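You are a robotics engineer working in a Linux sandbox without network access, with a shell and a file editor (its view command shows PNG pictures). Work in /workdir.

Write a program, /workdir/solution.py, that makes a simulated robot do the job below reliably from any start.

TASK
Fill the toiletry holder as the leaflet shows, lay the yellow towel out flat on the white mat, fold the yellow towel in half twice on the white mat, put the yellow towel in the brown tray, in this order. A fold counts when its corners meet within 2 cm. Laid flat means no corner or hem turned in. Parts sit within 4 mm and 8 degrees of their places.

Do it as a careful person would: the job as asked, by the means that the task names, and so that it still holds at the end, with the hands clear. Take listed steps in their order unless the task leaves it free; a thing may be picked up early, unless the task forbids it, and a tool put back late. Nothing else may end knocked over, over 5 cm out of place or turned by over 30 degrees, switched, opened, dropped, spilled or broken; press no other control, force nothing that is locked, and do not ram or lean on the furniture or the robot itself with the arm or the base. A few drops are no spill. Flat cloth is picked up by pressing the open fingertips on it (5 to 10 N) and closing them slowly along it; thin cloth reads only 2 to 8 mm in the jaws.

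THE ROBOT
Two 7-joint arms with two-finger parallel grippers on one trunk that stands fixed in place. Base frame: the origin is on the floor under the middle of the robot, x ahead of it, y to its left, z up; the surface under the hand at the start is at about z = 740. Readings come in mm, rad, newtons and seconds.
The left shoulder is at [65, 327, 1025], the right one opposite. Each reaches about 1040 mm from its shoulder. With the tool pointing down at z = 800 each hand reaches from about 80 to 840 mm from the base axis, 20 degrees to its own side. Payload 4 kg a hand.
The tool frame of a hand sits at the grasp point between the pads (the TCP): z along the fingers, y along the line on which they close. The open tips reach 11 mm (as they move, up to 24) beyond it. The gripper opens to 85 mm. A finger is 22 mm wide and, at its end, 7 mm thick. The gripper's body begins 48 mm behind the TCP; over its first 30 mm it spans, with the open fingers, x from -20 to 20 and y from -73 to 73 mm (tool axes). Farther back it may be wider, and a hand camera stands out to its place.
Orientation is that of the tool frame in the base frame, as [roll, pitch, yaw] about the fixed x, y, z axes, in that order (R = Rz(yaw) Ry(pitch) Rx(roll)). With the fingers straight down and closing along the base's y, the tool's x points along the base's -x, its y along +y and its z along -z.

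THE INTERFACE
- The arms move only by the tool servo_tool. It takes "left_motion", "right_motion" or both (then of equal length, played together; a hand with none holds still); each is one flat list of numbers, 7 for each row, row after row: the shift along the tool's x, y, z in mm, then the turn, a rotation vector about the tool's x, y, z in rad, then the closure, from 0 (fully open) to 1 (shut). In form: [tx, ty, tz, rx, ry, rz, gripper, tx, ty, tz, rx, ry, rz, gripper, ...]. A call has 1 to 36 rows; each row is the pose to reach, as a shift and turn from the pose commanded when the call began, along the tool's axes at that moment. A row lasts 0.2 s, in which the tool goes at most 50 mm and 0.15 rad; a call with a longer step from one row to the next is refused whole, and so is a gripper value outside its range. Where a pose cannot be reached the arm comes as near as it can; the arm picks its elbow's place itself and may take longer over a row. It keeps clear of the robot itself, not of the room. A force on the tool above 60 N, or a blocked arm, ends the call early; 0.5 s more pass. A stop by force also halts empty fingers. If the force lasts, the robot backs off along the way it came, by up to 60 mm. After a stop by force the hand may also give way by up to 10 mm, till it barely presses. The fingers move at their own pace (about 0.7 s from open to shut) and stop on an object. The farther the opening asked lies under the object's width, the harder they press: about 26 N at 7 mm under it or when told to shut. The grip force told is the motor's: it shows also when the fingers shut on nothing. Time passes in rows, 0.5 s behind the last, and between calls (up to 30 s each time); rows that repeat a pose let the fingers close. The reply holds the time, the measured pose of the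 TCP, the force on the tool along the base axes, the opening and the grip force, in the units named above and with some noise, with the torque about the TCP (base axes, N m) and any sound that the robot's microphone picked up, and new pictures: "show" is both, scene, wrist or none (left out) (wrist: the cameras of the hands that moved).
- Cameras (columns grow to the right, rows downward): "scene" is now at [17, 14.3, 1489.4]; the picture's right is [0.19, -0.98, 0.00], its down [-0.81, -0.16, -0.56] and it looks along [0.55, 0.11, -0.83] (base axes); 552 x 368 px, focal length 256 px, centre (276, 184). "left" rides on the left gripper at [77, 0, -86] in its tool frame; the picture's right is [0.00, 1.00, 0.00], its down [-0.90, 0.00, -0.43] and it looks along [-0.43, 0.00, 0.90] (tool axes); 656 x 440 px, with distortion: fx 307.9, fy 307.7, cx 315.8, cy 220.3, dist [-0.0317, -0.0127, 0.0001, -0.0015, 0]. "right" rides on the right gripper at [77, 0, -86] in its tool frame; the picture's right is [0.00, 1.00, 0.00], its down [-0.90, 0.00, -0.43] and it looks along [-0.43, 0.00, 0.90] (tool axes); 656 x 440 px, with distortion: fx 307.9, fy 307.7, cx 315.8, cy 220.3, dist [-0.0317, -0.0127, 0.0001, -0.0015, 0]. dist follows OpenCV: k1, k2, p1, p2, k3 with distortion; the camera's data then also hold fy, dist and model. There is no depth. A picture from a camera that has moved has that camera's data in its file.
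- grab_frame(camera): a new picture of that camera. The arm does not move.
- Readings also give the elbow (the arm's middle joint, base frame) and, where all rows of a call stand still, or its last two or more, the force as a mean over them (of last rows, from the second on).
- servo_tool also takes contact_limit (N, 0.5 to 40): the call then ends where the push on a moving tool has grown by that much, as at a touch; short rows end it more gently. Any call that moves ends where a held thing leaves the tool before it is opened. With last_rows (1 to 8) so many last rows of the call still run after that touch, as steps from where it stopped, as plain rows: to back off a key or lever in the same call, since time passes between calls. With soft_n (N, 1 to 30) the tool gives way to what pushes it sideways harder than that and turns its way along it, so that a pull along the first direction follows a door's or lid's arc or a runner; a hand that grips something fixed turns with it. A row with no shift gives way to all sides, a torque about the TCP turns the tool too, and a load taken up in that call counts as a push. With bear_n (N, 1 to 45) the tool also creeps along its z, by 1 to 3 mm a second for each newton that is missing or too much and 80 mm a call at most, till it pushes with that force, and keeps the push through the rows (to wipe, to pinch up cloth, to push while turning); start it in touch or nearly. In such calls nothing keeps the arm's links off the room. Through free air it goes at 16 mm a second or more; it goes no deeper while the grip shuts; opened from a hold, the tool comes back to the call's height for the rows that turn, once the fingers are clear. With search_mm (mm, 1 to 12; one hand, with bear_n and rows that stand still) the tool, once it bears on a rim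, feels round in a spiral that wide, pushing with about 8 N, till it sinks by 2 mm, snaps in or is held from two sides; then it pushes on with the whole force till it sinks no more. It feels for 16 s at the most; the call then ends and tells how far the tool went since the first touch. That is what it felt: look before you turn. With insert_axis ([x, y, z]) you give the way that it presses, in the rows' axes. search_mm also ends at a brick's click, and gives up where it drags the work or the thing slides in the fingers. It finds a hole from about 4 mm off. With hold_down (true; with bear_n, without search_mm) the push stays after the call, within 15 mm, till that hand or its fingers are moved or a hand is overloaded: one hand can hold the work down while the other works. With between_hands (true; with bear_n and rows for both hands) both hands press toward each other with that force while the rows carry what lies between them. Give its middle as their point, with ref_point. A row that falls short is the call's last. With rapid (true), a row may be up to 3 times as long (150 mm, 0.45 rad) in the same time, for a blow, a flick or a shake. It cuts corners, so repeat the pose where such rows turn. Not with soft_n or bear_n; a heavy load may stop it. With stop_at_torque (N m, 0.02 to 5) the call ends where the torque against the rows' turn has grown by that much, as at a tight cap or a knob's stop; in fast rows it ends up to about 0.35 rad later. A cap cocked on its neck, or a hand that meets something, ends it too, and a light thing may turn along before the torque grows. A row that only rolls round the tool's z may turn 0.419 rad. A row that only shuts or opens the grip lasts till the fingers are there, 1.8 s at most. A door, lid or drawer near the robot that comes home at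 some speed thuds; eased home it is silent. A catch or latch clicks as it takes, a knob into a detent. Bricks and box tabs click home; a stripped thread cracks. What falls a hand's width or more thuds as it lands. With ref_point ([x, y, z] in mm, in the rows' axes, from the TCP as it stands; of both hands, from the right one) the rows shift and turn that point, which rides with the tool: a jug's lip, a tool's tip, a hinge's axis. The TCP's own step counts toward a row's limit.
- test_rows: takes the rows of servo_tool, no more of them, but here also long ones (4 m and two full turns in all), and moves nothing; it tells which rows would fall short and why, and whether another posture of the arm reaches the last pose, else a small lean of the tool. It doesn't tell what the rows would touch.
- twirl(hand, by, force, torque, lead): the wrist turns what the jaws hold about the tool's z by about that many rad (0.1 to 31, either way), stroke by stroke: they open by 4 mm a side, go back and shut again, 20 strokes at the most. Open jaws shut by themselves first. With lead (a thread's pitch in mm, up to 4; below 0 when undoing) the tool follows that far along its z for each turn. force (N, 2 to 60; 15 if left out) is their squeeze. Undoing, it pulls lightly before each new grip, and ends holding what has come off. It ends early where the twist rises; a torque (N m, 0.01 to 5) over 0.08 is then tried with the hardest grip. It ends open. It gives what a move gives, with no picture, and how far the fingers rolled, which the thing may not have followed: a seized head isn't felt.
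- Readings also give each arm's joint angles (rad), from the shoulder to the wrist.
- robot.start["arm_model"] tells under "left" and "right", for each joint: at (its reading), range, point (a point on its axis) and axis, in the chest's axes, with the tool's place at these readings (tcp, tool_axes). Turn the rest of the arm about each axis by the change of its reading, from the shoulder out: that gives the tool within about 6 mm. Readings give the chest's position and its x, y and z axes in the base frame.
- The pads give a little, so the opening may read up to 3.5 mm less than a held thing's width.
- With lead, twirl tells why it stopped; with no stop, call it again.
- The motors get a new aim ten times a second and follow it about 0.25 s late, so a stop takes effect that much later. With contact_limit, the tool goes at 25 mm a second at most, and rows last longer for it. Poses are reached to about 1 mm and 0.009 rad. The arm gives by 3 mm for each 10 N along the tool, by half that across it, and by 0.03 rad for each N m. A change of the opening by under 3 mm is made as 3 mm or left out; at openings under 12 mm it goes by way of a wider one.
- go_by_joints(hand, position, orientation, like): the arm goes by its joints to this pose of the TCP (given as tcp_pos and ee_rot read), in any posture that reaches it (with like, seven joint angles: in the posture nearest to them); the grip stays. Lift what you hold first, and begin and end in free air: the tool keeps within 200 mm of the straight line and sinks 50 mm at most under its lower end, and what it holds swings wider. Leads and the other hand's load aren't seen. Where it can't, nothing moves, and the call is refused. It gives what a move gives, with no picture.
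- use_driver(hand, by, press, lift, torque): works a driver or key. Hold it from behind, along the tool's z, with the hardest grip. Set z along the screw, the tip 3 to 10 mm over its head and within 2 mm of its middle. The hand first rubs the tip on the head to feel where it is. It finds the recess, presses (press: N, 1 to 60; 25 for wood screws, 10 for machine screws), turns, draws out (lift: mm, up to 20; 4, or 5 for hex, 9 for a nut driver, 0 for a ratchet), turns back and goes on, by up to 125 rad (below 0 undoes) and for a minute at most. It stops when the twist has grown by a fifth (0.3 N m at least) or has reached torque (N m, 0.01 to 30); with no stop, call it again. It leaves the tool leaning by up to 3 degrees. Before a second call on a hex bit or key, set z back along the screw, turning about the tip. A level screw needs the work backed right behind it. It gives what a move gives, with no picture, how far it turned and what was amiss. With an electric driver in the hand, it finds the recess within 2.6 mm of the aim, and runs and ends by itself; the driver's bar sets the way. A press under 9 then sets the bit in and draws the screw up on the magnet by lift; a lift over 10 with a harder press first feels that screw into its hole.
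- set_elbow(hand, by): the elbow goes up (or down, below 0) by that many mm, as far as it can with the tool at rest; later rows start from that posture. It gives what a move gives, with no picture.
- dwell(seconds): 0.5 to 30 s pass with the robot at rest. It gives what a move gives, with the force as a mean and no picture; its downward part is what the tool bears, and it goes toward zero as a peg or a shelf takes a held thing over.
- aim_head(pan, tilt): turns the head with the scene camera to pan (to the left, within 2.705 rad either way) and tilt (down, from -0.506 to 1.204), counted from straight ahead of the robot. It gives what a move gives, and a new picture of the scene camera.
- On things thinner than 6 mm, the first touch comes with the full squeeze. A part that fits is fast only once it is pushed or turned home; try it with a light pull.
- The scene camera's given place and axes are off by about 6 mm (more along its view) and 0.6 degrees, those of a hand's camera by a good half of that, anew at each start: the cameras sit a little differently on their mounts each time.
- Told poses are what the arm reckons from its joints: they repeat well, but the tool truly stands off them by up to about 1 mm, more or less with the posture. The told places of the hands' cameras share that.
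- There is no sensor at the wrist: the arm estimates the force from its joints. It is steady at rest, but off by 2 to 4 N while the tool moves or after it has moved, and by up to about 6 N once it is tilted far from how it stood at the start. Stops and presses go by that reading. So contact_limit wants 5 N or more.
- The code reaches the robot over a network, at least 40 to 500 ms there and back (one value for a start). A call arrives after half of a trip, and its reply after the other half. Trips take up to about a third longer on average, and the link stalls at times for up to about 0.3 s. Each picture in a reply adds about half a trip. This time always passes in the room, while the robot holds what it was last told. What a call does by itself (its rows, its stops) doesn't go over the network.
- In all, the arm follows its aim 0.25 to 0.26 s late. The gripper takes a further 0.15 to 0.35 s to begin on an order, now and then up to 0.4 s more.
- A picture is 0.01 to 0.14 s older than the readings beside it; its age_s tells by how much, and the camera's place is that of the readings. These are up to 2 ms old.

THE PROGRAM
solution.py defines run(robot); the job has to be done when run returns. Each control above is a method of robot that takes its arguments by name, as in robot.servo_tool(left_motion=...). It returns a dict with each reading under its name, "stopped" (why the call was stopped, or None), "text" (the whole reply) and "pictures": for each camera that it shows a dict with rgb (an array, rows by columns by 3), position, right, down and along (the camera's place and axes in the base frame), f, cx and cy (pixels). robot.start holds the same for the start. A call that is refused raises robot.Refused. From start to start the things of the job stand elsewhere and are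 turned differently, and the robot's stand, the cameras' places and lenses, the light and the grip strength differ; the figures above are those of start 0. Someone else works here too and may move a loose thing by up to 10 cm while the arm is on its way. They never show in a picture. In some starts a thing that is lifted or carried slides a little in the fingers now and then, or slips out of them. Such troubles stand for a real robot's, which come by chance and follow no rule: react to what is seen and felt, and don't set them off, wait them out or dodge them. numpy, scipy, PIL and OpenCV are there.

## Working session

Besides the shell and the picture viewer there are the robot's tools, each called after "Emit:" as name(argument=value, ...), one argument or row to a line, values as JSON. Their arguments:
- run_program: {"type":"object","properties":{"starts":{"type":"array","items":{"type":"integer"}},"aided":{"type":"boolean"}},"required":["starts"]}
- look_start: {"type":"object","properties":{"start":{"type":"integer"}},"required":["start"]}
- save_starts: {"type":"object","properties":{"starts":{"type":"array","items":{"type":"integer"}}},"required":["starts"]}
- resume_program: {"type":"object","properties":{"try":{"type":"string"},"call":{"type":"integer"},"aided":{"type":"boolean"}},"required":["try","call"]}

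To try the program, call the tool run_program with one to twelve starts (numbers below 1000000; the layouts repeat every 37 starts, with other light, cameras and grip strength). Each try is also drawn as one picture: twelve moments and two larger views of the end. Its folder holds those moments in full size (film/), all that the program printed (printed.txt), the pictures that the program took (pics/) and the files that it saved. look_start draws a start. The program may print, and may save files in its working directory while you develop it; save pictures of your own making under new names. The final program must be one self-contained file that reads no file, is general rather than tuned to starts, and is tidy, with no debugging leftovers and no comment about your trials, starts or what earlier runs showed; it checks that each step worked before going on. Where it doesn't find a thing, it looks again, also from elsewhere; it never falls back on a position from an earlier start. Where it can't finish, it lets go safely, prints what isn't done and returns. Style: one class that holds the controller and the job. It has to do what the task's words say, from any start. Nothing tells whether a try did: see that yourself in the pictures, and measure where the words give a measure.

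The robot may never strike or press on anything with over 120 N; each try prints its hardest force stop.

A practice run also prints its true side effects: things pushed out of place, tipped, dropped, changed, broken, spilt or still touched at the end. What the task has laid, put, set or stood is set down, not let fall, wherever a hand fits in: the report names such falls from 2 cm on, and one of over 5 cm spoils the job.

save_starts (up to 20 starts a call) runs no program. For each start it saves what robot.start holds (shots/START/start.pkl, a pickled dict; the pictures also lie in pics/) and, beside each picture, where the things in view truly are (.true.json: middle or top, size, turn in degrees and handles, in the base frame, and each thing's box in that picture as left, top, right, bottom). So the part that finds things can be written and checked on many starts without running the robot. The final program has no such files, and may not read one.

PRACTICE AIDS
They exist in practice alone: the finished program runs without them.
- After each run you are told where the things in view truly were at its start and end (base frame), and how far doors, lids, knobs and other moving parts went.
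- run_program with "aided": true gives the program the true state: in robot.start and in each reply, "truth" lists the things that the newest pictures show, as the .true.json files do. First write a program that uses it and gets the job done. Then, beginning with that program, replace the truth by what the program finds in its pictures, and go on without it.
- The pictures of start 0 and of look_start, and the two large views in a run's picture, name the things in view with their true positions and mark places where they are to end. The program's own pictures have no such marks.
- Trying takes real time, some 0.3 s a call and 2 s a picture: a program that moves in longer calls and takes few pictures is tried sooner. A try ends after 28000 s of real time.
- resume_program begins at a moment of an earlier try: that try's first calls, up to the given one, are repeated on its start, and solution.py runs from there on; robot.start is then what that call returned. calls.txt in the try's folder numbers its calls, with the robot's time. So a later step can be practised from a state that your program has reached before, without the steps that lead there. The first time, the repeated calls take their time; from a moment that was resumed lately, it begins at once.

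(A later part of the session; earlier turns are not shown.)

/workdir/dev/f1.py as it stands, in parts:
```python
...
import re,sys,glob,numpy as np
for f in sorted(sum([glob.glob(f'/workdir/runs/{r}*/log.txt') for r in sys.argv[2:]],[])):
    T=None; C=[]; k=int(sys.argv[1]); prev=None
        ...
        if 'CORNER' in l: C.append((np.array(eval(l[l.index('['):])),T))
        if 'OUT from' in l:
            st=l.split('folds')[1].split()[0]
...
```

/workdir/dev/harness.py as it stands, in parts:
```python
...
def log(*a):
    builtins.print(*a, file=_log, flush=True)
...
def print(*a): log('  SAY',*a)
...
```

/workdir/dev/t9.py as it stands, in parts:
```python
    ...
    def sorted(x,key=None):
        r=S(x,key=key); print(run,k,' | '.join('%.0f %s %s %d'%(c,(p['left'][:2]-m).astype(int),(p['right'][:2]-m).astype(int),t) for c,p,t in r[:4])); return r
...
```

```bash
cd /workdir && grep -h "REL" runs/06[4-9]*/log.txt runs/07[0-4]*/log.txt | grep -v before | cut -c1-170; python3 dev/tt.py 076 | cut -c1-190; python3 dev/f1.py 2 076 | cut -c1-170;  python3 dev/f1.py 1 076 | cut -c1-170
```

```text
  REL after A box [146. 157.] area 0.221 [[6, 9], [14, 6], [-6, 6]] [8, 14, 18, 34] max 21 mid [ 6. -1.]
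  REL after B box [155. 155.] area 0.253 [[-5, -1], [-3, -6], [-24, -9]] [8, 15, 20, 33] max 26 mid [ 6. -6.]
  REL after C box [139. 159.] area 0.239 [[2, 4], [11, -1], [-1, 0]] [8, 14, 18, 35] max 12 mid [25. -1.]
  REL after D box [137. 159.] area 0.194 [[4, -1], [14, -9], [7, -7]] [8, 13, 12, 32] max 16 mid [35.  1.]
  REL after E box [129. 160.] area 0.197 [[-2, 1], [5, -4], [-2, -3]] [8, 14, 18, 32] max 8 mid [32. -4.]
  REL after F box [147. 160.] area 0.248 [[37, 11], [43, 1], [29, -2]] [8, 8, 13, 30] max 43 mid [14. -6.]
  REL after G box [157. 159.] area 0.268 [[11, -14], [12, -23], [2, -22]] [8, 8, 11, 28] max 26 mid [-1. -2.]
  REL after H box [157. 161.] area 0.263 [[1, 3], [3, -3], [-13, -2]] [8, 14, 19, 33] max 16 mid [14. -3.]
  REL after I box [142. 157.] area 0.247 [[28, 8], [34, 0], [26, 1]] [8, 10, 13, 36] max 34 mid [21. -1.]
  REL after J box [137. 156.] area 0.230 [[-1, 0], [5, -5], [0, -4]] [8, 18, 21, 40] max 8 mid [ 25. -10.]
  REL after K box [164. 158.] area 0.266 [[-10, -1], [-4, -4], [-22, -1]] [8, 15, 20, 34] max 22 mid [17. -6.]
19 211 w15 | pre 45,-48,5 42,-55,35 | shut 19,-50,5 31,-50,29 | hang 25,-53,107 35,-48,147 | land 23,-54,8 31,-50,41 F5 | end 24 152. 158.
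19 370 w15 | pre 49,-54,8 38,-45,28 | shut 27,-55,8 23,-39,27 | hang 25,-55,93 25,-39,140 | land 36,-55,12 23,-40,42 F8 | end 30 149. 157.
22 197 w17 | pre 48,-51,5 53,-49,29 | shut 28,-48,5 38,-36,30 | hang 18,-44,80 47,-37,128 | land 6,-48,7 40,-29,46 F12 | end 55 135. 158.
22 589 w17 | pre 42,-49,5 56,-39,28 | shut 21,-43,4 38,-29,20 | hang 35,-37,99 49,-19,122 | land 43,-38,11 42,-15,35 F10 | end 12 145. 159.
23 197 w15 | pre 46,-50,5 49,-55,29 | shut 27,-44,5 43,-35,30 | hang 21,-53,96 47,-42,137 | land 37,-37,8 45,-36,39 F6 | end 27 140. 155.
23 392 w14 | pre 48,-46,5 52,-56,28 | shut 26,-44,5 38,-46,21 | hang 27,-52,101 41,-51,135 | land 31,-53,8 44,-48,38 F8 | end 9 147. 158.
25 215 w16 | pre 53,-52,5 42,-46,29 | shut 17,-55,5 32,-37,27 | hang 15,-58,104 36,-38,138 | land 22,-58,10 30,-39,34 F4 | end 26 163. 153.
25 458 w16 | pre 52,-55,6 43,-47,26 | shut 33,-48,5 33,-35,25 | hang 30,-54,89 36,-40,133 | land 47,-58,21 28,-40,40 F9 | end 21 141. 154.
27 262 w17 | pre 46,-47,5 50,-53,27 | shut 22,-44,4 34,-45,18 | hang 16,-52,103 34,-52,135 | land 22,-54,8 31,-51,38 F7 | end 9 136. 155.
27 469 w16 | pre 50,-49,7 34,-47,25 | shut 28,-49,7 30,-35,26 | hang 30,-45,85 28,-40,140 | land 42,-47,9 23,-41,41 F6 | end 36 154. 154.
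29 219 w16 | pre 42,-52,5 50,-54,30 | shut 18,-51,5 35,-46,18 | hang 19,-54,104 38,-49,131 | land 27,-53,8 35,-51,30 F4 | end 12 153. 153.
29 460 w16 | pre 52,-58,5 43,-43,26 | shut 32,-56,5 26,-41,27 | hang 26,-57,89 30,-41,140 | land 42,-55,8 28,-42,37 F5 | end 28 154. 155.
33 193 w17 | pre 44,-51,5 51,-49,26 | shut 20,-47,4 33,-43,18 | hang 16,-43,87 43,-37,125 | land 39,-26,8 38,-35,32 F10 | end 28 132. 159.
33 398 w19 | pre 50,-51,5 43,-43,24 | shut 27,-50,5 34,-32,24 | hang 24,-51,93 38,-34,133 | land 33,-51,8 33,-32,31 F6 | end 17 142. 161.
36 227 w16 | pre 49,-52,5 48,-54,33 | shut 26,-50,5 31,-49,28 | hang 24,-60,111 34,-49,151 | land 22,-59,10 32,-49,49 F5 | end 15 153. 158.
36 521 w16 | pre 52,-51,6 29,-56,32 | shut 29,-54,6 29,-43,39 | hang 24,-61,102 28,-40,162 | land 33,-57,11 26,-40,60 F6 | end 37 156. 154.
41 248 w16 | pre 45,-54,5 38,-47,23 | shut 18,-54,5 27,-36,26 | hang 16,-55,103 28,-36,141 | land 20,-56,8 24,-38,32 F8 | end 21 149. 156.
41 493 w16 | pre 47,-51,5 49,-46,23 | shut 19,-52,5 34,-35,24 | hang 14,-54,102 30,-42,129 | land 20,-51,10 28,-37,31 F6 | end 13 153. 156.
45 194 w18 | pre 40,-54,5 44,-31,27 | shut 11,-52,5 24,-19,22 | hang 13,-64,126 24,-28,138 | land 12,-64,18 22,-23,35 F4 | end 34 150. 169.
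45 461 w17 | pre 46,-49,5 47,-37,24 | shut 27,-47,5 30,-32,22 | hang 27,-54,86 29,-42,134 | land 2,-61,8 28,-40,39 F9 | end 40 133. 160.
46 214 w18 | pre 55,-63,5 50,-34,23 | shut 31,-62,6 30,-31,11 | hang 42,-62,124 40,-27,127 | land 39,-57,21 35,-26,22 F9 | end 31 156. 159.
46 422 w14 | pre 43,-47,6 52,-54,29 | shut 26,-44,5 36,-40,36 | hang 21,-50,90 45,-41,138 | land 39,-43,9 39,-41,40 F8 | end 21 150. 155.
19 rot  -1 Nb=1 near  15,  8 far   7,  7 seen   2,  2 seen-Ft  -3, -7 slid  -2,  0 => Ft   7,  3 Nt   8, -3 Nb  -5, -7 z 29
19 rot   1 Nb=2 near  13,  0 far   9, -2 seen  15,  6 seen-Ft   7,  7 slid   3,  0 => Ft   8, -2 Nt   7,  2 Nb -16,  5 z 25
22 rot  -2 Nb=0 near  15,  2 far   8,  0 seen  11,  5 seen-Ft   4,  5 slid   3, -1 => Ft   8, -1 Nt  10,  0 Nb   4,  0 z 26
22 rot   3 Nb=2 near  13, -1 far  11,  6 seen  20, 16 seen-Ft   9, 10 slid   6,  3 => Ft  14, -1 Nt  15,  0 Nb  12,  8 z 25
23 rot   0 Nb=0 near  15,  3 far  11, -1 seen  16,  4 seen-Ft   5,  4 slid   6, -1 => Ft  10,  0 Nt  11,  0 Nb   2, -5 z 24
23 rot   0 Nb=0 near  16,  2 far   7, -1 seen  14,  6 seen-Ft   7,  5 slid   3,  0 => Ft   7,  0 Nt   7, -6 Nb   2,-10 z 24
25 rot   0 Nb=3 near  16, -4 far   4,  7 seen   1, -1 seen-Ft  -4,-11 slid  11,  4 => Ft   6,  7 Nt  -8, -3 Nb -14,  4 z 28
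25 rot  -3 Nb=1 near  15, -7 far   6,  6 seen   1, -1 seen-Ft  -5, -9 slid  -5, -1 => Ft   7,  7 Nt  -6, -1 Nb -10,  9 z 21
27 rot   0 Nb=0 near  14,  0 far   7, -2 seen  14,  3 seen-Ft   7,  4 slid   8,  0 => Ft   8, -1 Nt  11, -3 Nb   3, -6 z 24
27 rot   1 Nb=2 near  15, -1 far   7,  1 seen  14,  9 seen-Ft   7,  7 slid  -1, -1 => Ft   7, -2 Nt   5, -3 Nb -17,  2 z 19
29 rot   0 Nb=0 near  17,  0 far  11,  7 seen  21, 15 seen-Ft  10,  7 slid  10,  4 => Ft  12,  6 Nt  14,  1 Nb   6, -2 z 26
29 rot   3 Nb=2 near  16, -2 far   4,  2 seen  11,  8 seen-Ft   6,  5 slid  -2,  0 => Ft   6,  4 Nt  -4,  1 Nb -11, 14 z 21
33 rot   1 Nb=0 near  16,  1 far  12,  0 seen  16,  2 seen-Ft   4,  2 slid   4, -2 => Ft  10, -1 Nt  10,  0 Nb   5,  2 z 24
33 rot   0 Nb=2 near  13, -2 far  10,  1 seen  16,  4 seen-Ft   5,  3 slid   0,  2 => Ft  10,  0 Nt   7,  1 Nb  -9,  7 z 18
36 rot   1 Nb=0 near  17,  3 far   9,  1 seen  15,  4 seen-Ft   7,  2 slid  10,  7 => Ft   9,  2 Nt   9,  2 Nb   0, -2 z 29
36 rot  -1 Nb=3 near   9,  0 far   9,  7 seen  18, 14 seen-Ft  10,  6 slid   3,  2 => Ft   8,  6 Nt  17, -2 Nb   9,  3 z 25
36 rot  -1 Nb=3 near  13,  9 far   5,  7 seen   2, -1 seen-Ft  -3,-10 slid   2,  0 => Ft   6,  6 Nt -10, -1 Nb -23, -4 z 25
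41 rot   2 Nb=0 near  12,  2 far  12,  1 seen  15,  3 seen-Ft   3,  2 slid   8,  3 => Ft  12,  1 Nt  12,  3 Nb  -8,  6 z 19
41 rot   0 Nb=2 near  15, -2 far   8,  4 seen  15, 11 seen-Ft   7,  6 slid  10,  5 => Ft   9,  3 Nt   7,  1 Nb  -1,  4 z 26
45 rot   1 Nb=0 near  15, -6 far  14,  0 seen  18,  2 seen-Ft   5,  2 slid  -3, -2 => Ft  13, -1 Nt  11,  5 Nb   4, 22 z 24
45 rot  -2 Nb=3 near  11,-16 far  12,  2 seen  20,  9 seen-Ft   7,  5 slid  -1,  0 => Ft  13,  0 Nt   9, -3 Nb   2, 12 z 21
46 rot   1 Nb=1 near   8,-15 far  13,  5 seen  19, 13 seen-Ft   7,  6 slid   2,  1 => Ft  12,  3 Nt  29, -5 Nb  18, 23 z 26
46 rot   0 Nb=0 near  17,  3 far  10,  2 seen  16, 11 seen-Ft   7,  6 slid   6,  1 => Ft   9,  2 Nt  13,  0 Nb   4,-10 z 26
19 rot   0 order [3, 0, 2, 1] | start   8,277 seen   0, -1 slid   0, -3 =>   7,  7 z19 | start   0,292 seen   0,  0 slid  -2,  0 =>  15,  8 z9
19 rot   1 order [0, 3, 1, 2] | start  13,284 seen   0, -3 slid   2,  0 =>   9, -2 z7 | start  11,290 seen  -1,  0 slid   0, -3 =>  13,  0 z14
22 rot  -4 order [2, 3, 1, 0] | start  -6,292 seen   1, -1 slid   0, -4 =>   8,  1 z8 | start   0,282 seen  -3, -2 slid  -2, -4 =>  15,  2 z16
22 rot   1 order [0, 3, 1, 2] | start   7,288 seen  -1, -1 slid   0,  0 =>  11,  7 z17 | start   2,282 seen  -4, -2 slid  -1, -5 =>  13,  0 z16
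23 rot   0 order [2, 3, 1, 0] | start  -3,291 seen   0,  0 slid   0,  1 =>  11, -1 z8 | start  -2,278 seen  -1, -1 slid  -2, -3 =>  15,  3 z16
23 rot   0 order [2, 1, 3, 0] | start   0,291 seen   0, -3 slid   1, -4 =>   7, -1 z11 | start  -3,276 seen  -1, -2 slid   0, -2 =>  16,  2 z7
25 rot   1 order [1, 2, 0, 3] | start  -9,283 seen   0,  0 slid  -1, -3 =>   4,  7 z17 | start  -1,290 seen  -2, -1 slid   0,  3 =>  16, -4 z14
25 rot   0 order [3, 2, 0, 1] | start  -3,279 seen   0, -1 slid  -1, -7 =>   6,  6 z10 | start  -1,291 seen  -4, -4 slid  -2,  4 =>  15, -8 z6
27 rot   0 order [2, 3, 1, 0] | start  -3,292 seen  -1, -4 slid  -1, -2 =>   7, -2 z8 | start   3,283 seen  -1, -1 slid  -1, -1 =>  14,  0 z12
27 rot   2 order [0, 3, 1, 2] | start  10,279 seen   0, -3 slid   2, -3 =>   7,  1 z12 | start  14,292 seen  -2, -1 slid   0, -3 =>  15, -2 z15
29 rot   0 order [2, 3, 1, 0] | start  -2,291 seen   0, -1 slid  -2, -8 =>  11,  7 z17 | start  -3,280 seen  -2, -2 slid  -1, -2 =>  17,  0 z16
29 rot   4 order [0, 3, 1, 2] | start   3,278 seen   0, -2 slid   1, -2 =>   4,  2 z9 | start   8,290 seen  -3, -2 slid  -1, -1 =>  16, -2 z15
33 rot   0 order [2, 3, 1, 0] | start   5,292 seen  -1, -2 slid  -1, -4 =>  12,  0 z8 | start   7,284 seen  -2, -1 slid  -1, -3 =>  16,  1 z15
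33 rot   1 order [0, 3, 1, 2] | start  13,283 seen   0,  0 slid   1, -4 =>  10,  1 z10 | start   9,290 seen  -2, -1 slid  -1,  0 =>  13, -2 z15
36 rot   0 order [2, 3, 1, 0] | start   2,291 seen   0, -1 slid  -1, -3 =>   9,  1 z9 | start   5,285 seen  -2, -1 slid   0, -4 =>  17,  3 z13
36 rot   0 order [1, 0, 2, 3] | start  14,275 seen   4,  0 slid   8, -5 =>   9,  7 z12 | start  -1,289 seen  -2, -2 slid   1, -4 =>   9,  0 z18
36 rot  -2 order [1, 2, 0, 3] | start -11,290 seen  -1, -1 slid   1, -5 =>   5,  7 z12 | start  -9,282 seen  -3, -3 slid   1, -5 =>  13,  9 z19
41 rot   0 order [2, 3, 1, 0] | start   1,292 seen  -1, -1 slid  -2, -3 =>  12,  1 z7 | start   1,283 seen  -2, -2 slid   1, -4 =>  12,  2 z15
41 rot   1 order [0, 3, 1, 2] | start  11,278 seen   0, -1 slid   1, -4 =>   8,  4 z15 | start  13,291 seen  -4, -3 slid   1, -4 =>  15, -2 z14
45 rot   1 order [2, 3, 1, 0] | start  -3,292 seen   0, -2 slid  -1, -4 =>  14,  0 z7 | start  -4,283 seen  -2, -3 slid  -2, -1 =>  15, -5 z15
45 rot  -1 order [1, 0, 2, 3] | start  -5,291 seen   0, -2 slid  -1, -8 =>  12,  2 z12 | start -10,283 seen  -4, -4 slid   0, -1 =>  10,-16 z10
46 rot   0 order [3, 0, 2, 1] | start   2,279 seen   1, -1 slid  -1, -5 =>  13,  5 z15 | start  -1,292 seen  -2, -1 slid   5,-12 =>   8,-15 z7
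46 rot   2 order [2, 1, 3, 0] | start  14,282 seen   1, -1 slid  -2, -2 =>  10,  2 z13 | start  16,290 seen  -3, -1 slid  -1,  3 =>  17,  2 z12
```

```bash
cd /workdir && python3 dev/cl.py tray 076
```

```text
46
```

View /tmp/a.png

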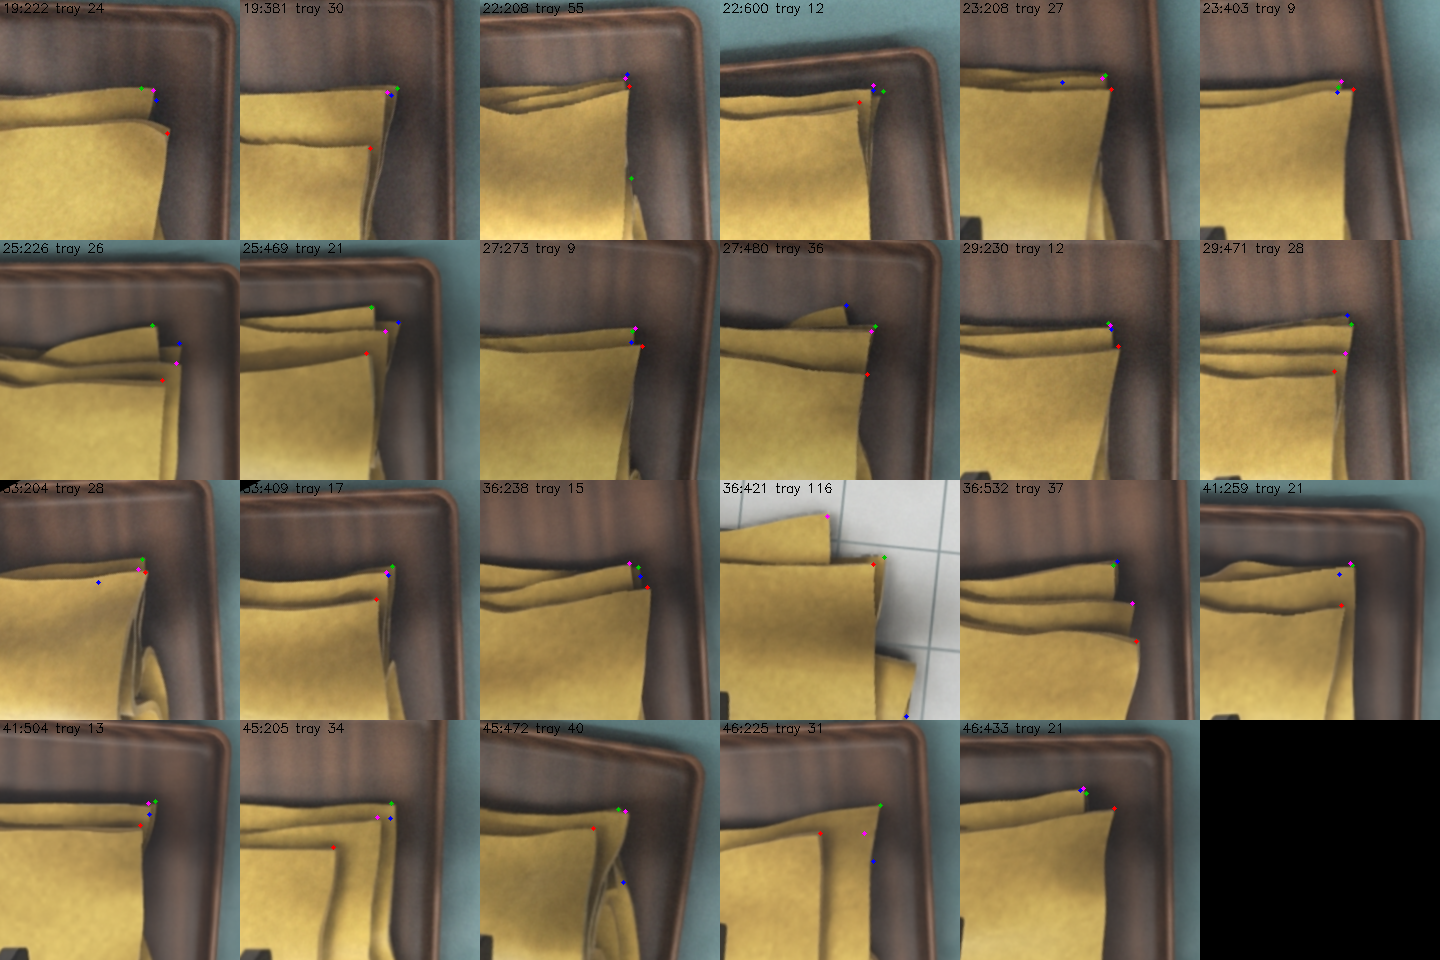

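```bash
cd /workdir && ls runs/064_start2 | head -20; for r in runs/06[4-9]_* runs/07[0-4]_*; do f=$(ls $r/*.py 2>/dev/null | head -1); [ -n "$f" ] && grep -h "^NAME=" $f; grep -h "TRC" $r/log.txt | cut -c1-140; done; nproc
```

```text
calls.txt
film
film.png
log.txt
pics
printed.txt
solution.py
state_113.pkl
state_98.pkl
NAME='A'; P=dict(path=((88,105,10),(72,82,10),(42,58,10),(14,35,5),(0,23,0),(0,19,0)))
  TRC pinch w20 z14 [[60, -62, 5], [60, -60, 11], [68, -64, 14], [50, -62, 33]]
  TRC hang w19 z125 [[6, -68, 59], [28, -58, 67], [37, -72, 76], [49, -59, 108]]
  TRC land w19 z23 [[47, -75, 8], [55, -68, 13], [63, -72, 17], [46, -64, 36]]
  TRC open w78 z23 [[75, -78, 8], [83, -71, 14], [91, -75, 18], [70, -70, 35]]
NAME='B'; P=dict(s0=10,aside=20,shift=0,path=((-100,85,25),(-85,66,25),(-20,50,25),(14,46,25),(8,33,12),(0,23,0),(0,19,0)))
  TRC pinch w20 z16 [[34, -47, 5], [35, -45, 12], [45, -46, 16], [40, -40, 31]]
  TRC hang w19 z124 [[24, -50, 90], [32, -48, 109], [34, -53, 116], [30, -46, 143]]
  TRC land w18 z28 [[32, -50, 8], [32, -48, 19], [35, -52, 25], [33, -41, 51]]
  TRC open w78 z24 [[70, -44, 9], [63, -46, 15], [65, -52, 20], [43, -54, 34]]
NAME='C'; P=dict(s0=10,aside=20,shift=0,k=0.8,path=((-100,85,25),(-85,66,25),(-20,50,25),(14,46,25),(8,33,12),(0,23,0),(0,18,0)))
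  TRC pinch w22 z16 [0. 0.] F8 [[26, -49, 5], [29, -47, 10], [41, -50, 14], [36, -43, 29]]
  TRC hang w18 z126 [21. 12.] F-1 [[24, -52, 106], [28, -48, 113], [35, -53, 116], [31, -46, 142]]
  TRC land w18 z26 [1. 0.] F7 [[25, -51, 8], [29, -46, 14], [38, -51, 17], [37, -44, 33]]
  TRC open w78 z19 [0. 0.] F-1 [[57, -51, 8], [61, -47, 14], [68, -52, 18], [56, -50, 36]]
NAME='D'; P=dict(s0=2,aside=30,shift=0,k=0.8,path=((-95,80,25),(-80,60,25),(-20,50,25),(18,48,25),(10,35,12),(0,23,0),(0,18,0)))
  TRC pinch w20 z16 [0. 0.] F8 [[32, -41, 5], [31, -40, 10], [41, -44, 16], [31, -40, 26]]
  TRC hang w19 z126 [22. 13.] F-0 [[19, -45, 93], [24, -45, 103], [31, -49, 103], [33, -39, 136]]
  TRC land w18 z28 [1. 0.] F10 [[32, -43, 8], [31, -42, 13], [40, -47, 17], [32, -42, 33]]
  TRC open w78 z19 [ 0. -0.] F1 [[52, -41, 8], [54, -41, 14], [64, -51, 15], [60, -42, 35]]
NAME='E'; P=dict(s0=10,aside=20,shift=-10,k=0.8,sink=11,path=((-95,85,25),(-80,66,25),(-20,50,25),(14,46,25),(8,33,12),(0,23,0),(0,19,0)))
  TRC pinch w20 z15 [0. 0.] F8 [[35, -47, 5], [34, -45, 12], [44, -47, 19], [39, -42, 30]]
  TRC hang w19 z124 [22. 13.] F-1 [[27, -51, 96], [29, -49, 109], [34, -54, 114], [28, -47, 142]]
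  TRC land w19 z29 [1. 0.] F9 [[33, -48, 8], [32, -46, 14], [37, -52, 19], [35, -45, 37]]
  TRC open w78 z10 [0. 0.] F3 [[64, -49, 8], [62, -46, 15], [69, -50, 21], [62, -46, 34]]
NAME='F'; P=dict(s0=10,aside=20,shift=-6,k=0.8,sink=6,path=((-85,85,25),(-75,58,25),(-35,37,25),(4,34,22),(0,19,0)))
  TRC pinch w20 z15 [0. 1.] F9 [[33, -48, 5], [33, -46, 11], [44, -49, 16], [39, -42, 30]]
  TRC hang w19 z125 [21. 13.] F-1 [[26, -52, 95], [31, -50, 110], [34, -55, 115], [30, -46, 143]]
  TRC land w18 z25 [1. 0.] F5 [[-1, -51, 7], [35, -46, 9], [39, -51, 15], [37, -44, 32]]
  TRC open w78 z14 [ 0. -0.] F2 [[24, -51, 8], [63, -42, 10], [67, -52, 16], [54, -50, 33]]
NAME='G'; P=dict(s0=14,W=66,aside=20,shift=-6,k=0.8,sink=6,path=((-85,85,25),(-75,62,25),(-35,39,25),(4,34,22),(0,19,0)))
  TRC pinch w18 z15 [-0.  0.] F9 [[31, -48, 5], [32, -47, 11], [41, -49, 17], [35, -44, 29]]
  TRC hang w16 z125 [22. 12.] F-1 [[27, -50, 90], [36, -48, 106], [40, -52, 112], [33, -46, 139]]
  TRC land w15 z26 [1. 0.] F7 [[31, -32, 8], [41, -42, 12], [43, -47, 17], [36, -44, 33]]
  TRC open w68 z16 [0. 0.] F1 [[48, -31, 8], [59, -45, 12], [61, -52, 18], [51, -49, 34]]
NAME='H'; P=dict(s0=12,W=76,aside=32,shift=-8,k=0.8,sink=6,path=((-75,85,42),(-70,60,42),(-35,39,42),(6,37,42),(0,19,0)))
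  TRC pinch w17 z14 [0. 1.] F7 [[30, -37, 5], [30, -36, 11], [35, -41, 18], [27, -36, 27]]
  TRC hang w15 z125 [36. 21.] F-2 [[26, -41, 93], [36, -36, 116], [35, -45, 125], [21, -37, 143]]
  TRC land w14 z28 [ 1. -0.] F10 [[33, -40, 8], [33, -36, 14], [35, -43, 19], [28, -36, 35]]
  TRC open w78 z13 [-0. -0.] F2 [[62, -42, 8], [64, -39, 15], [64, -46, 20], [50, -40, 34]]
NAME='I'; P=dict(s0=13,W=70,aside=40,shift=-8,k=0.8,sink=6,path=((-75,85,35),(-70,62,35),(-35,41,35),(6,39,35),(0,19,0)))
  TRC pinch w18 z16 [0. 0.] F8 [[27, -32, 5], [26, -30, 10], [33, -35, 20], [23, -32, 25]]
  TRC hang w17 z125 [31. 18.] F-2 [[31, -33, 102], [35, -31, 115], [33, -38, 122], [19, -33, 138]]
  TRC land w16 z28 [1. 0.] F10 [[33, -26, 16], [36, -28, 23], [33, -34, 30], [20, -31, 39]]
  TRC open w72 z14 [ 0. -0.] F1 [[54, -24, 9], [53, -25, 15], [57, -35, 21], [48, -30, 34]]
NAME='J'; P=dict(s0=18,W=68,aside=18,shift=-10,k=0.7,sink=5,path=((-75,90,42),(-70,70,42),(-30,48,42),(12,46,42),(4,32,25),(0,19,0)))
  TRC pinch w19 z15 [0. 1.] F9 [[31, -51, 5], [32, -49, 12], [41, -52, 18], [35, -47, 29]]
  TRC hang w15 z126 [36. 21.] F-1 [[35, -52, 102], [33, -48, 123], [33, -55, 132], [23, -46, 153]]
  TRC land w13 z29 [1. 0.] F10 [[43, -47, 11], [36, -44, 25], [39, -50, 35], [33, -43, 50]]
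  TRC open w71 z16 [0. 1.] F4 [[64, -47, 10], [60, -47, 23], [62, -53, 31], [55, -47, 45]]
NAME='K'; P=dict(s0=-20,W=72,aside=35,shift=-8,k=0.8,sink=8,path=((88,105,10),(72,82,10),(42,58,10),(14,35,5),(0,23,0),(0,19,0)))
  TRC pinch w19 z15 [0. 0.] F10 [[66, -35, 5], [66, -34, 13], [70, -40, 18], [48, -34, 38]]
  TRC hang w17 z124 [9. 5.] F-0 [[1, -45, 45], [19, -38, 59], [27, -53, 67], [46, -40, 95]]
  TRC land w17 z22 [ 0. -0.] F4 [[73, -41, 8], [62, -41, 15], [67, -47, 20], [47, -40, 37]]
  TRC open w75 z13 [-0. -0.] F1 [[103, -41, 8], [93, -41, 15], [99, -46, 20], [79, -39, 36]]
2
```

```bash
cd /workdir && cat > dev/f2.py <<'EOF'
# f2.py runs : second fold: the near corners relative to the right fingertips at each call
import re,sys,glob,numpy as np
for f in sorted(sum([glob.glob(f'/workdir/runs/{r}*/log.txt') for r in sys.argv[1:]],[])):
    T=None; ev=[]; prev=None
    for l in open(f):
        if 'TOWEL' in l:
            T=np.array(eval(l[l.index('['):l.rindex(']')+1]))
            if ev: ev[-1]['T']=T
        m=re.match(r'(\d+) servo(.*?) l n(\d+) p(\[.*?\]) F(\[.*?\]) w([\d.]+).* r n(\d+) p(\[.*?\]) F(\[.*?\]) w([\d.]+)',l)
        if m: ev.append(dict(n=int(m[1]),p=np.array(eval(m[8])),F=eval(m[9]),w=float(m[10]),wl=float(m[6]),T=T,bear='bear' in l))
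        if 'OUT from' in l:
            st=l.split('folds')[1].split()[0]; ib=[i for i,e in enumerate(ev) if e['bear']]
            if prev and prev[0]=='1' and ib and len(ev)>ib[-1]+7:
                T0=prev[1]; o=np.argsort(T0[:,0]); N=sorted(o[:2],key=lambda i:T0[i,2]); i=ib[-1]
                def rel(e): return ' '.join('%3d,%3d'%((q-e['p'])[0],q[2]-e['p'][2]+24) for q in e['T'][N])
                print(f.split('/')[-2][9:],ev[i]['n'],'Nb=%d'%N[0],'w%4.1f'%ev[i+2]['w'],'| pre',rel(ev[ib[0]-1]),'| shut',rel(ev[i+1]),'| air',rel(ev[-7]),'| down',rel(ev[-5]),'| half',rel(ev[-4]),'| end %d'%(T[N[0],0]-T[N[1],0]))
            prev=(st,T); ev=[]
EOF
python3 dev/f2.py 076 075
```

```text
1 171 Nb=0 w 5.2 | pre -11, -1   3,  6 | shut   1, 10   4, 12 | air   0, 10   1, 11 | down   0, 10   2, 11 | half   6, 19  12, 19 | end -10
12 176 Nb=0 w 3.6 | pre -15, -3   0,  5 | shut   3,  0   1, 16 | air  -1, -4   0, 15 | down   2, -5   1, 16 | half -11, -6  13,  4 | end -20
13 189 Nb=1 w 4.1 | pre -11, -1   0,  4 | shut   3,  8   4, 10 | air  -1,  9   0, 10 | down   1,  8   2, 10 | half   1,  4  11,  2 | end -11
15 242 Nb=1 w 3.8 | pre -13, -1   0,  3 | shut   1, -2   1, 11 | air  -2, -2   0, 11 | down   1, -2   1, 11 | half  -1, 19  10, 22 | end -19
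16 196 Nb=1 w 6.4 | pre -14, -4  -6,  5 | shut   1, -2   2, 17 | air  -2, -1   1, 18 | down   1, -2   1, 18 | half   2, 21  13, 16 | end -11
19 418 Nb=0 w 4.8 | pre -11,  0   3,  8 | shut   0, 12   3, 14 | air  -1, 14   1, 13 | down   0, 14   2, 13 | half   2, 17  12, 18 | end -10
6 353 Nb=0 w 6.0 | pre -14, -4   0,  7 | shut   2, -2   3, 16 | air  -1, -2   1, 16 | down   2, -2   2, 16 | half  -8, -1  13, 16 | end -5
19 190 Nb=1 w 4.1 | pre -13, -2   0,  3 | shut   0, -1   2, 13 | air  -1, -1   0, 13 | down   1, -1   1, 13 | half  -9, -3  10, 24 | end -13
19 349 Nb=2 w 3.1 | pre -13, -1   0,  7 | shut   2,  0   0, 16 | air   0,  0   0, 17 | down   2,  0   0, 16 | half  -8, -2  13, 10 | end -23
22 176 Nb=0 w 6.7 | pre -13, -3   0,  5 | shut   1, -1   1, 17 | air  -1, -1   0, 19 | down   2, -1   1, 18 | half  -8, -1  14, 17 | end -6
22 568 Nb=2 w 6.7 | pre -13, -4   0,  4 | shut   3, -2   5, 17 | air   0, -1   2, 18 | down   2, -2   3, 19 | half  -7,  5  14, 18 | end -4
23 176 Nb=0 w 6.3 | pre -14, -3   1,  7 | shut   0,  0   3, 16 | air  -2,  0   1, 15 | down   1, -1   3, 15 | half  -9, -2  14, 13 | end -9
23 371 Nb=0 w 6.3 | pre -13, -3   2,  3 | shut   0,  0   3, 14 | air  -2,  0   2, 13 | down   0, -1   3, 14 | half   0, 19  11, 17 | end -5
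25 194 Nb=3 w 6.3 | pre -11, -2   4,  3 | shut   1,  0   3, 10 | air  -1,  0   0, 11 | down   1,  0   1, 11 | half  -9,  3  12, 13 | end -6
25 436 Nb=1 w 3.8 | pre -12,  2   2,  1 | shut   3, 16   4,  9 | air  -1, 17   0, 10 | down   0, 17   1, 10 | half   7, 13  10,  4 | end -3
27 241 Nb=0 w 5.6 | pre -14, -3   0,  4 | shut   1, -2   3, 16 | air  -1, -2   1, 17 | down   1, -2   2, 17 | half  -9, -4  13, 13 | end -8
27 448 Nb=2 w 3.2 | pre -13, -3   1,  5 | shut   3,  0   1, 15 | air   0,  0   0, 14 | down   3,  0   1, 14 | half  -7, -2  15,  5 | end -22
29 198 Nb=0 w 6.5 | pre -12, -2   4,  4 | shut   1, -1   3, 14 | air  -1, -1   2, 13 | down   1, -2   3, 13 | half  -9,  0  13, 15 | end -8
29 281 Nb=2 w 7.1 | pre   4, -1   1,  3 | shut   0, -2  -2,  3 | air   0, -2  -2,  3 | down  -3,-103  17,-95 | half  73,-29 101,-23 | end -32
29 438 Nb=2 w 4.0 | pre -11, -2   5,  3 | shut   1,  5   2, 12 | air   0,  5   1, 13 | down   2,  5   2, 12 | half  -1,  2  12,  3 | end -8
33 172 Nb=0 w 6.8 | pre -12, -2   2,  6 | shut   0, -1   3, 15 | air  -2, -1   2, 14 | down   0, -1   3, 14 | half  -8,  0  13, 15 | end -5
33 302 Nb=0 w 7.2 | pre -294, -2 -295, -2 | shut -293, -2 -292,  3 | air -293, -2 -292,  3 | down  18,-83  -4,-90 | half -62,-29 -86,-26 | end 26
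33 376 Nb=2 w 4.3 | pre -12, -2   0,  6 | shut   4,  2   4, 12 | air  -1,  3   0, 13 | down   1,  3   0, 13 | half   0,  2  13,  3 | end -16
36 206 Nb=0 w 6.5 | pre -12,  0   4,  4 | shut   0,  1   3, 15 | air  -2,  1   2, 14 | down   0,  1   3, 15 | half  -1, 12  12, 15 | end -9
36 381 Nb=3 w 6.5 | pre -13, -2  -4,  4 | shut   0, -2   2, 15 | air  -2, -1   0, 16 | down   1, -1   1, 17 | half  -9,  3  11, 20 | end -8
36 500 Nb=3 w 4.7 | pre  -9, -1   2,  4 | shut   1,  1   2, 12 | air  -1,  2   0, 12 | down   2,  1   1, 12 | half   0,  7  11,  0 | end -13
41 227 Nb=0 w 4.0 | pre -12, -2   0,  6 | shut   4,  1   1, 19 | air   0,  1   0, 19 | down   4,  1   1, 19 | half  -2,  0  13, 20 | end -20
41 471 Nb=2 w 6.5 | pre -11, -2   4,  6 | shut   1,  4   3, 14 | air  -1,  4   1, 13 | down   1,  4   2, 13 | half  -9,  8  13, 14 | end -8
45 171 Nb=0 w 3.7 | pre -13, -1   3,  7 | shut   1,  0   1, 12 | air  -1,  1   0, 13 | down   2,  0   1, 13 | half   0,  9  12,  4 | end -8
45 439 Nb=3 w 4.4 | pre -11,  0  -1, -1 | shut   2,  7   2,  9 | air  -1,  8   0, 10 | down   1,  8   1, 10 | half  -2,  7  10,  0 | end -7
46 193 Nb=1 w 4.8 | pre -13, -3  -5,  2 | shut   1, -1   1, 17 | air  -1, -1   1, 17 | down   2, -1   1, 17 | half   4, 27   7, 30 | end -11
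46 401 Nb=0 w 4.8 | pre -15, -3   2,  4 | shut   1, -1   2, 12 | air  -1, -1   0, 12 | down   1, -2   1, 11 | half  -8, -5  11, 18 | end -9
```

```bash
cd /workdir && for f in runs/075*/log.txt runs/076*/log.txt; do echo -n "$(basename $(dirname $f)): "; awk '/^[0-9]+ /{t=$NF} /CLEARED/{printf "holder %ss ",t} /OUT from/{n++; if(n<=8) printf "%s ",t} /round 1/{exit}' $f; echo; done; grep -n "def survey" -A42 src/d_holder.py; grep -n "def room_on_mat" -A45 src/d_holder.py
```

```text
075_start1: holder 240s 268 411 512 651 803 
075_start12: holder 291s 320 471 552 649 817 
075_start13: holder 259s 288 420 579 719 884 1062 
075_start15: holder 363s 390 534 655 838 940 1080 1249 
075_start16: holder 283s 310 482 660 758 877 1030 
075_start17: 
075_start19: holder 910s 948 1101 1197 1349 1525 
075_start6: holder 644s 683 853 993 1124 1219 1377 1566 
076_start17: 
076_start19: holder 312s 356 508 658 770 915 1062 
076_start22: holder 419s 460 636 763 897 1068 
076_start23: holder 410s 449 639 774 897 1055 
076_start25: holder 416s 457 691 832 937 1078 1238 
076_start27: holder 417s 454 625 721 837 967 1056 1167 1329 
076_start29: holder 352s 393 605 626 821 988 1103 1287 
076_start33: holder 320s 361 579 693 836 981 
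076_start36: holder 335s 376 563 724 866 958 1055 1196 
076_start41: holder 533s 573 771 877 997 1155 
076_start45: holder 371s 415 639 815 1017 1180 
076_start46: holder 359s 405 573 806 958 1085 1265 
74:    def survey(self):
75-        for hand in ("right", "left"):
76-            self.take_posture(hand)
77-        self.search(["holder", "mat", *LEAFLET])
78-        self.calibrate("left", "holder")
79-
80-    # ---------------------------------------------------------------- filling the holder
81-
82-    def track_holder(self, view, share=0.68):
83-        """Update the places of the holder and its parts. Tells whether this share of its outline lies as expected."""
84-        holder = self.fit([view], "holder", self.seen["holder"], (3, 3, 0.1, 0.05, 0.05, 2), (5, 3, 2.5))
85-        if holder["support"] >= max(share, 0.4):
86-            self.seen["holder"] = holder
87-            self.seen.update({name: self.seat(name) for name in self.filled})
88-        return holder["support"] >= share
89-
90-    def view_holder(self):
91-        """Look at the holder from high above, following it if it has been moved. Returns the view."""
92-        for share in (0.68, 0.55, 0.5, 0.45):
93-            place, lengthwise = self.seen["holder"]["place"], self.seen["holder"]["turn"][:, 0]
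94-            self.travel("left", self.within_reach("left", self.over("left", place, 1080, 90)))
95-            view = self.look("left")
96-            if self.track_holder(view, share):
97-                return view
98-            for name in self.filled:
99-                self.seen.pop(name, None)
100-            holder = self.find(view, "holder", place, 220)
101-            if holder is None:
102-                self.search(["holder"])
103-                holder = self.seen["holder"]
104-            else:
105-                holder = self.fit([view], "holder", holder, (5, 5, 1, 1, 1, 3), (4, 2.5))
106-            if self.filled and holder["turn"][:, 0] @ lengthwise < 0:
107-                holder["turn"] = holder["turn"] @ turn(180 * UP)
108-            self.seen["holder"] = self.grounded("holder", holder)
109-            self.seen.update({name: self.seat(name) for name in self.filled})
110-        raise Setback("the holder does not stay in place")
111-
112-    def seat(self, name, height=-RECESS_DEPTH, roll=0):
113-        """A part's place and turn when its foot is this high above the rim of its recess."""
114-        holder = self.seen["holder"]
115-        middle = HOLDER_SIZE[2] / 2 + height + self.shapes[name][-1][:, 2].max()
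116-        return {"place": holder["place"] + holder["turn"] @ [*LEAFLET[name], middle], "roll": roll,
352:    def room_on_mat(self):
353-        """How far to the left of the mat's middle the holder begins."""
354-        holder = self.seen["holder"]
355-        return (holder["place"] + self.shapes["holder"][0] @ holder["turn"].T - self.seen["mat"]["place"])[:, 1].min()
356-
357-    def nudge_holder(self, distance):
358-        """Push the holder to the left with the two fingertips, one on each side of its middle."""
359-        holder = self.seen["holder"]
360-        touches = []
361-        for x in (28, -28):
362-            line = np.array([[x, y, 0] for y in range(-120, 0)])
363-            inside = (abs(line @ holder["turn"]) <= np.array(HOLDER_SIZE) / 2).all(1)
364-            touches.append((holder["place"] + line[inside.argmax()])[:2])
365-        inward = across(unit(touches[0] - touches[1]))
366-        touch = np.array([*(np.mean(touches, 0) - 11 * inward), TABLE + 8, bearing(-inward), *(15 * inward),
367-                          min(np.linalg.norm(touches[0] - touches[1]), FULL_OPENING)])
368-        before, after = (self.changed(touch, [0, y, 0]) for y in (-16, distance))
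369-        self.travel("left", self.changed(before, [*(-20 * inward), 70]))
370-        if self.track_holder(self.look("left"), 0.5):
371-            self.move({"left": [self.changed(before, 20 * UP), before]}, step=10, rest=0, contact_limit=10)
372-            self.move({"left": [after]}, step=5, contact_limit=25)
373-            self.seen["holder"] = dict(holder, place=holder["place"] + [0, distance, 0])
374-            self.move({"left": [self.changed(after, [*(-15 * inward), 0]), self.changed(after, [*(-30 * inward), 110])]})
375-
376-    def clear_mat(self):
377-        """Shift the holder, by no more than a few centimetres, if it stands in the towel's way."""
378-        room = self.room_on_mat()
379-        goal = self.seen["holder"]["place"][1] + max(min(195 - room, 43), 125 - room)
380-        for _ in range(3):
381-            distance = goal - self.seen["holder"]["place"][1]
382-            if distance > 12:
383-                try:
384-                    self.nudge_holder(distance)
385-                except Setback as setback:
386-                    print(f"Trying again: {setback}.")
387-                    self.free_left_hand()
388-                self.fill_holder()
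389-
390-    def fill_holder(self):
391-        """Set the missing parts in, in the leaflet's order, until one look shows them all seated."""
392-        for _ in range(4):
393-            for name in LEAFLET:
394-                if name not in self.filled:
395-                    self.place_part(name)
396-            self.make_room("left")
397-            view = self.view_holder()
```

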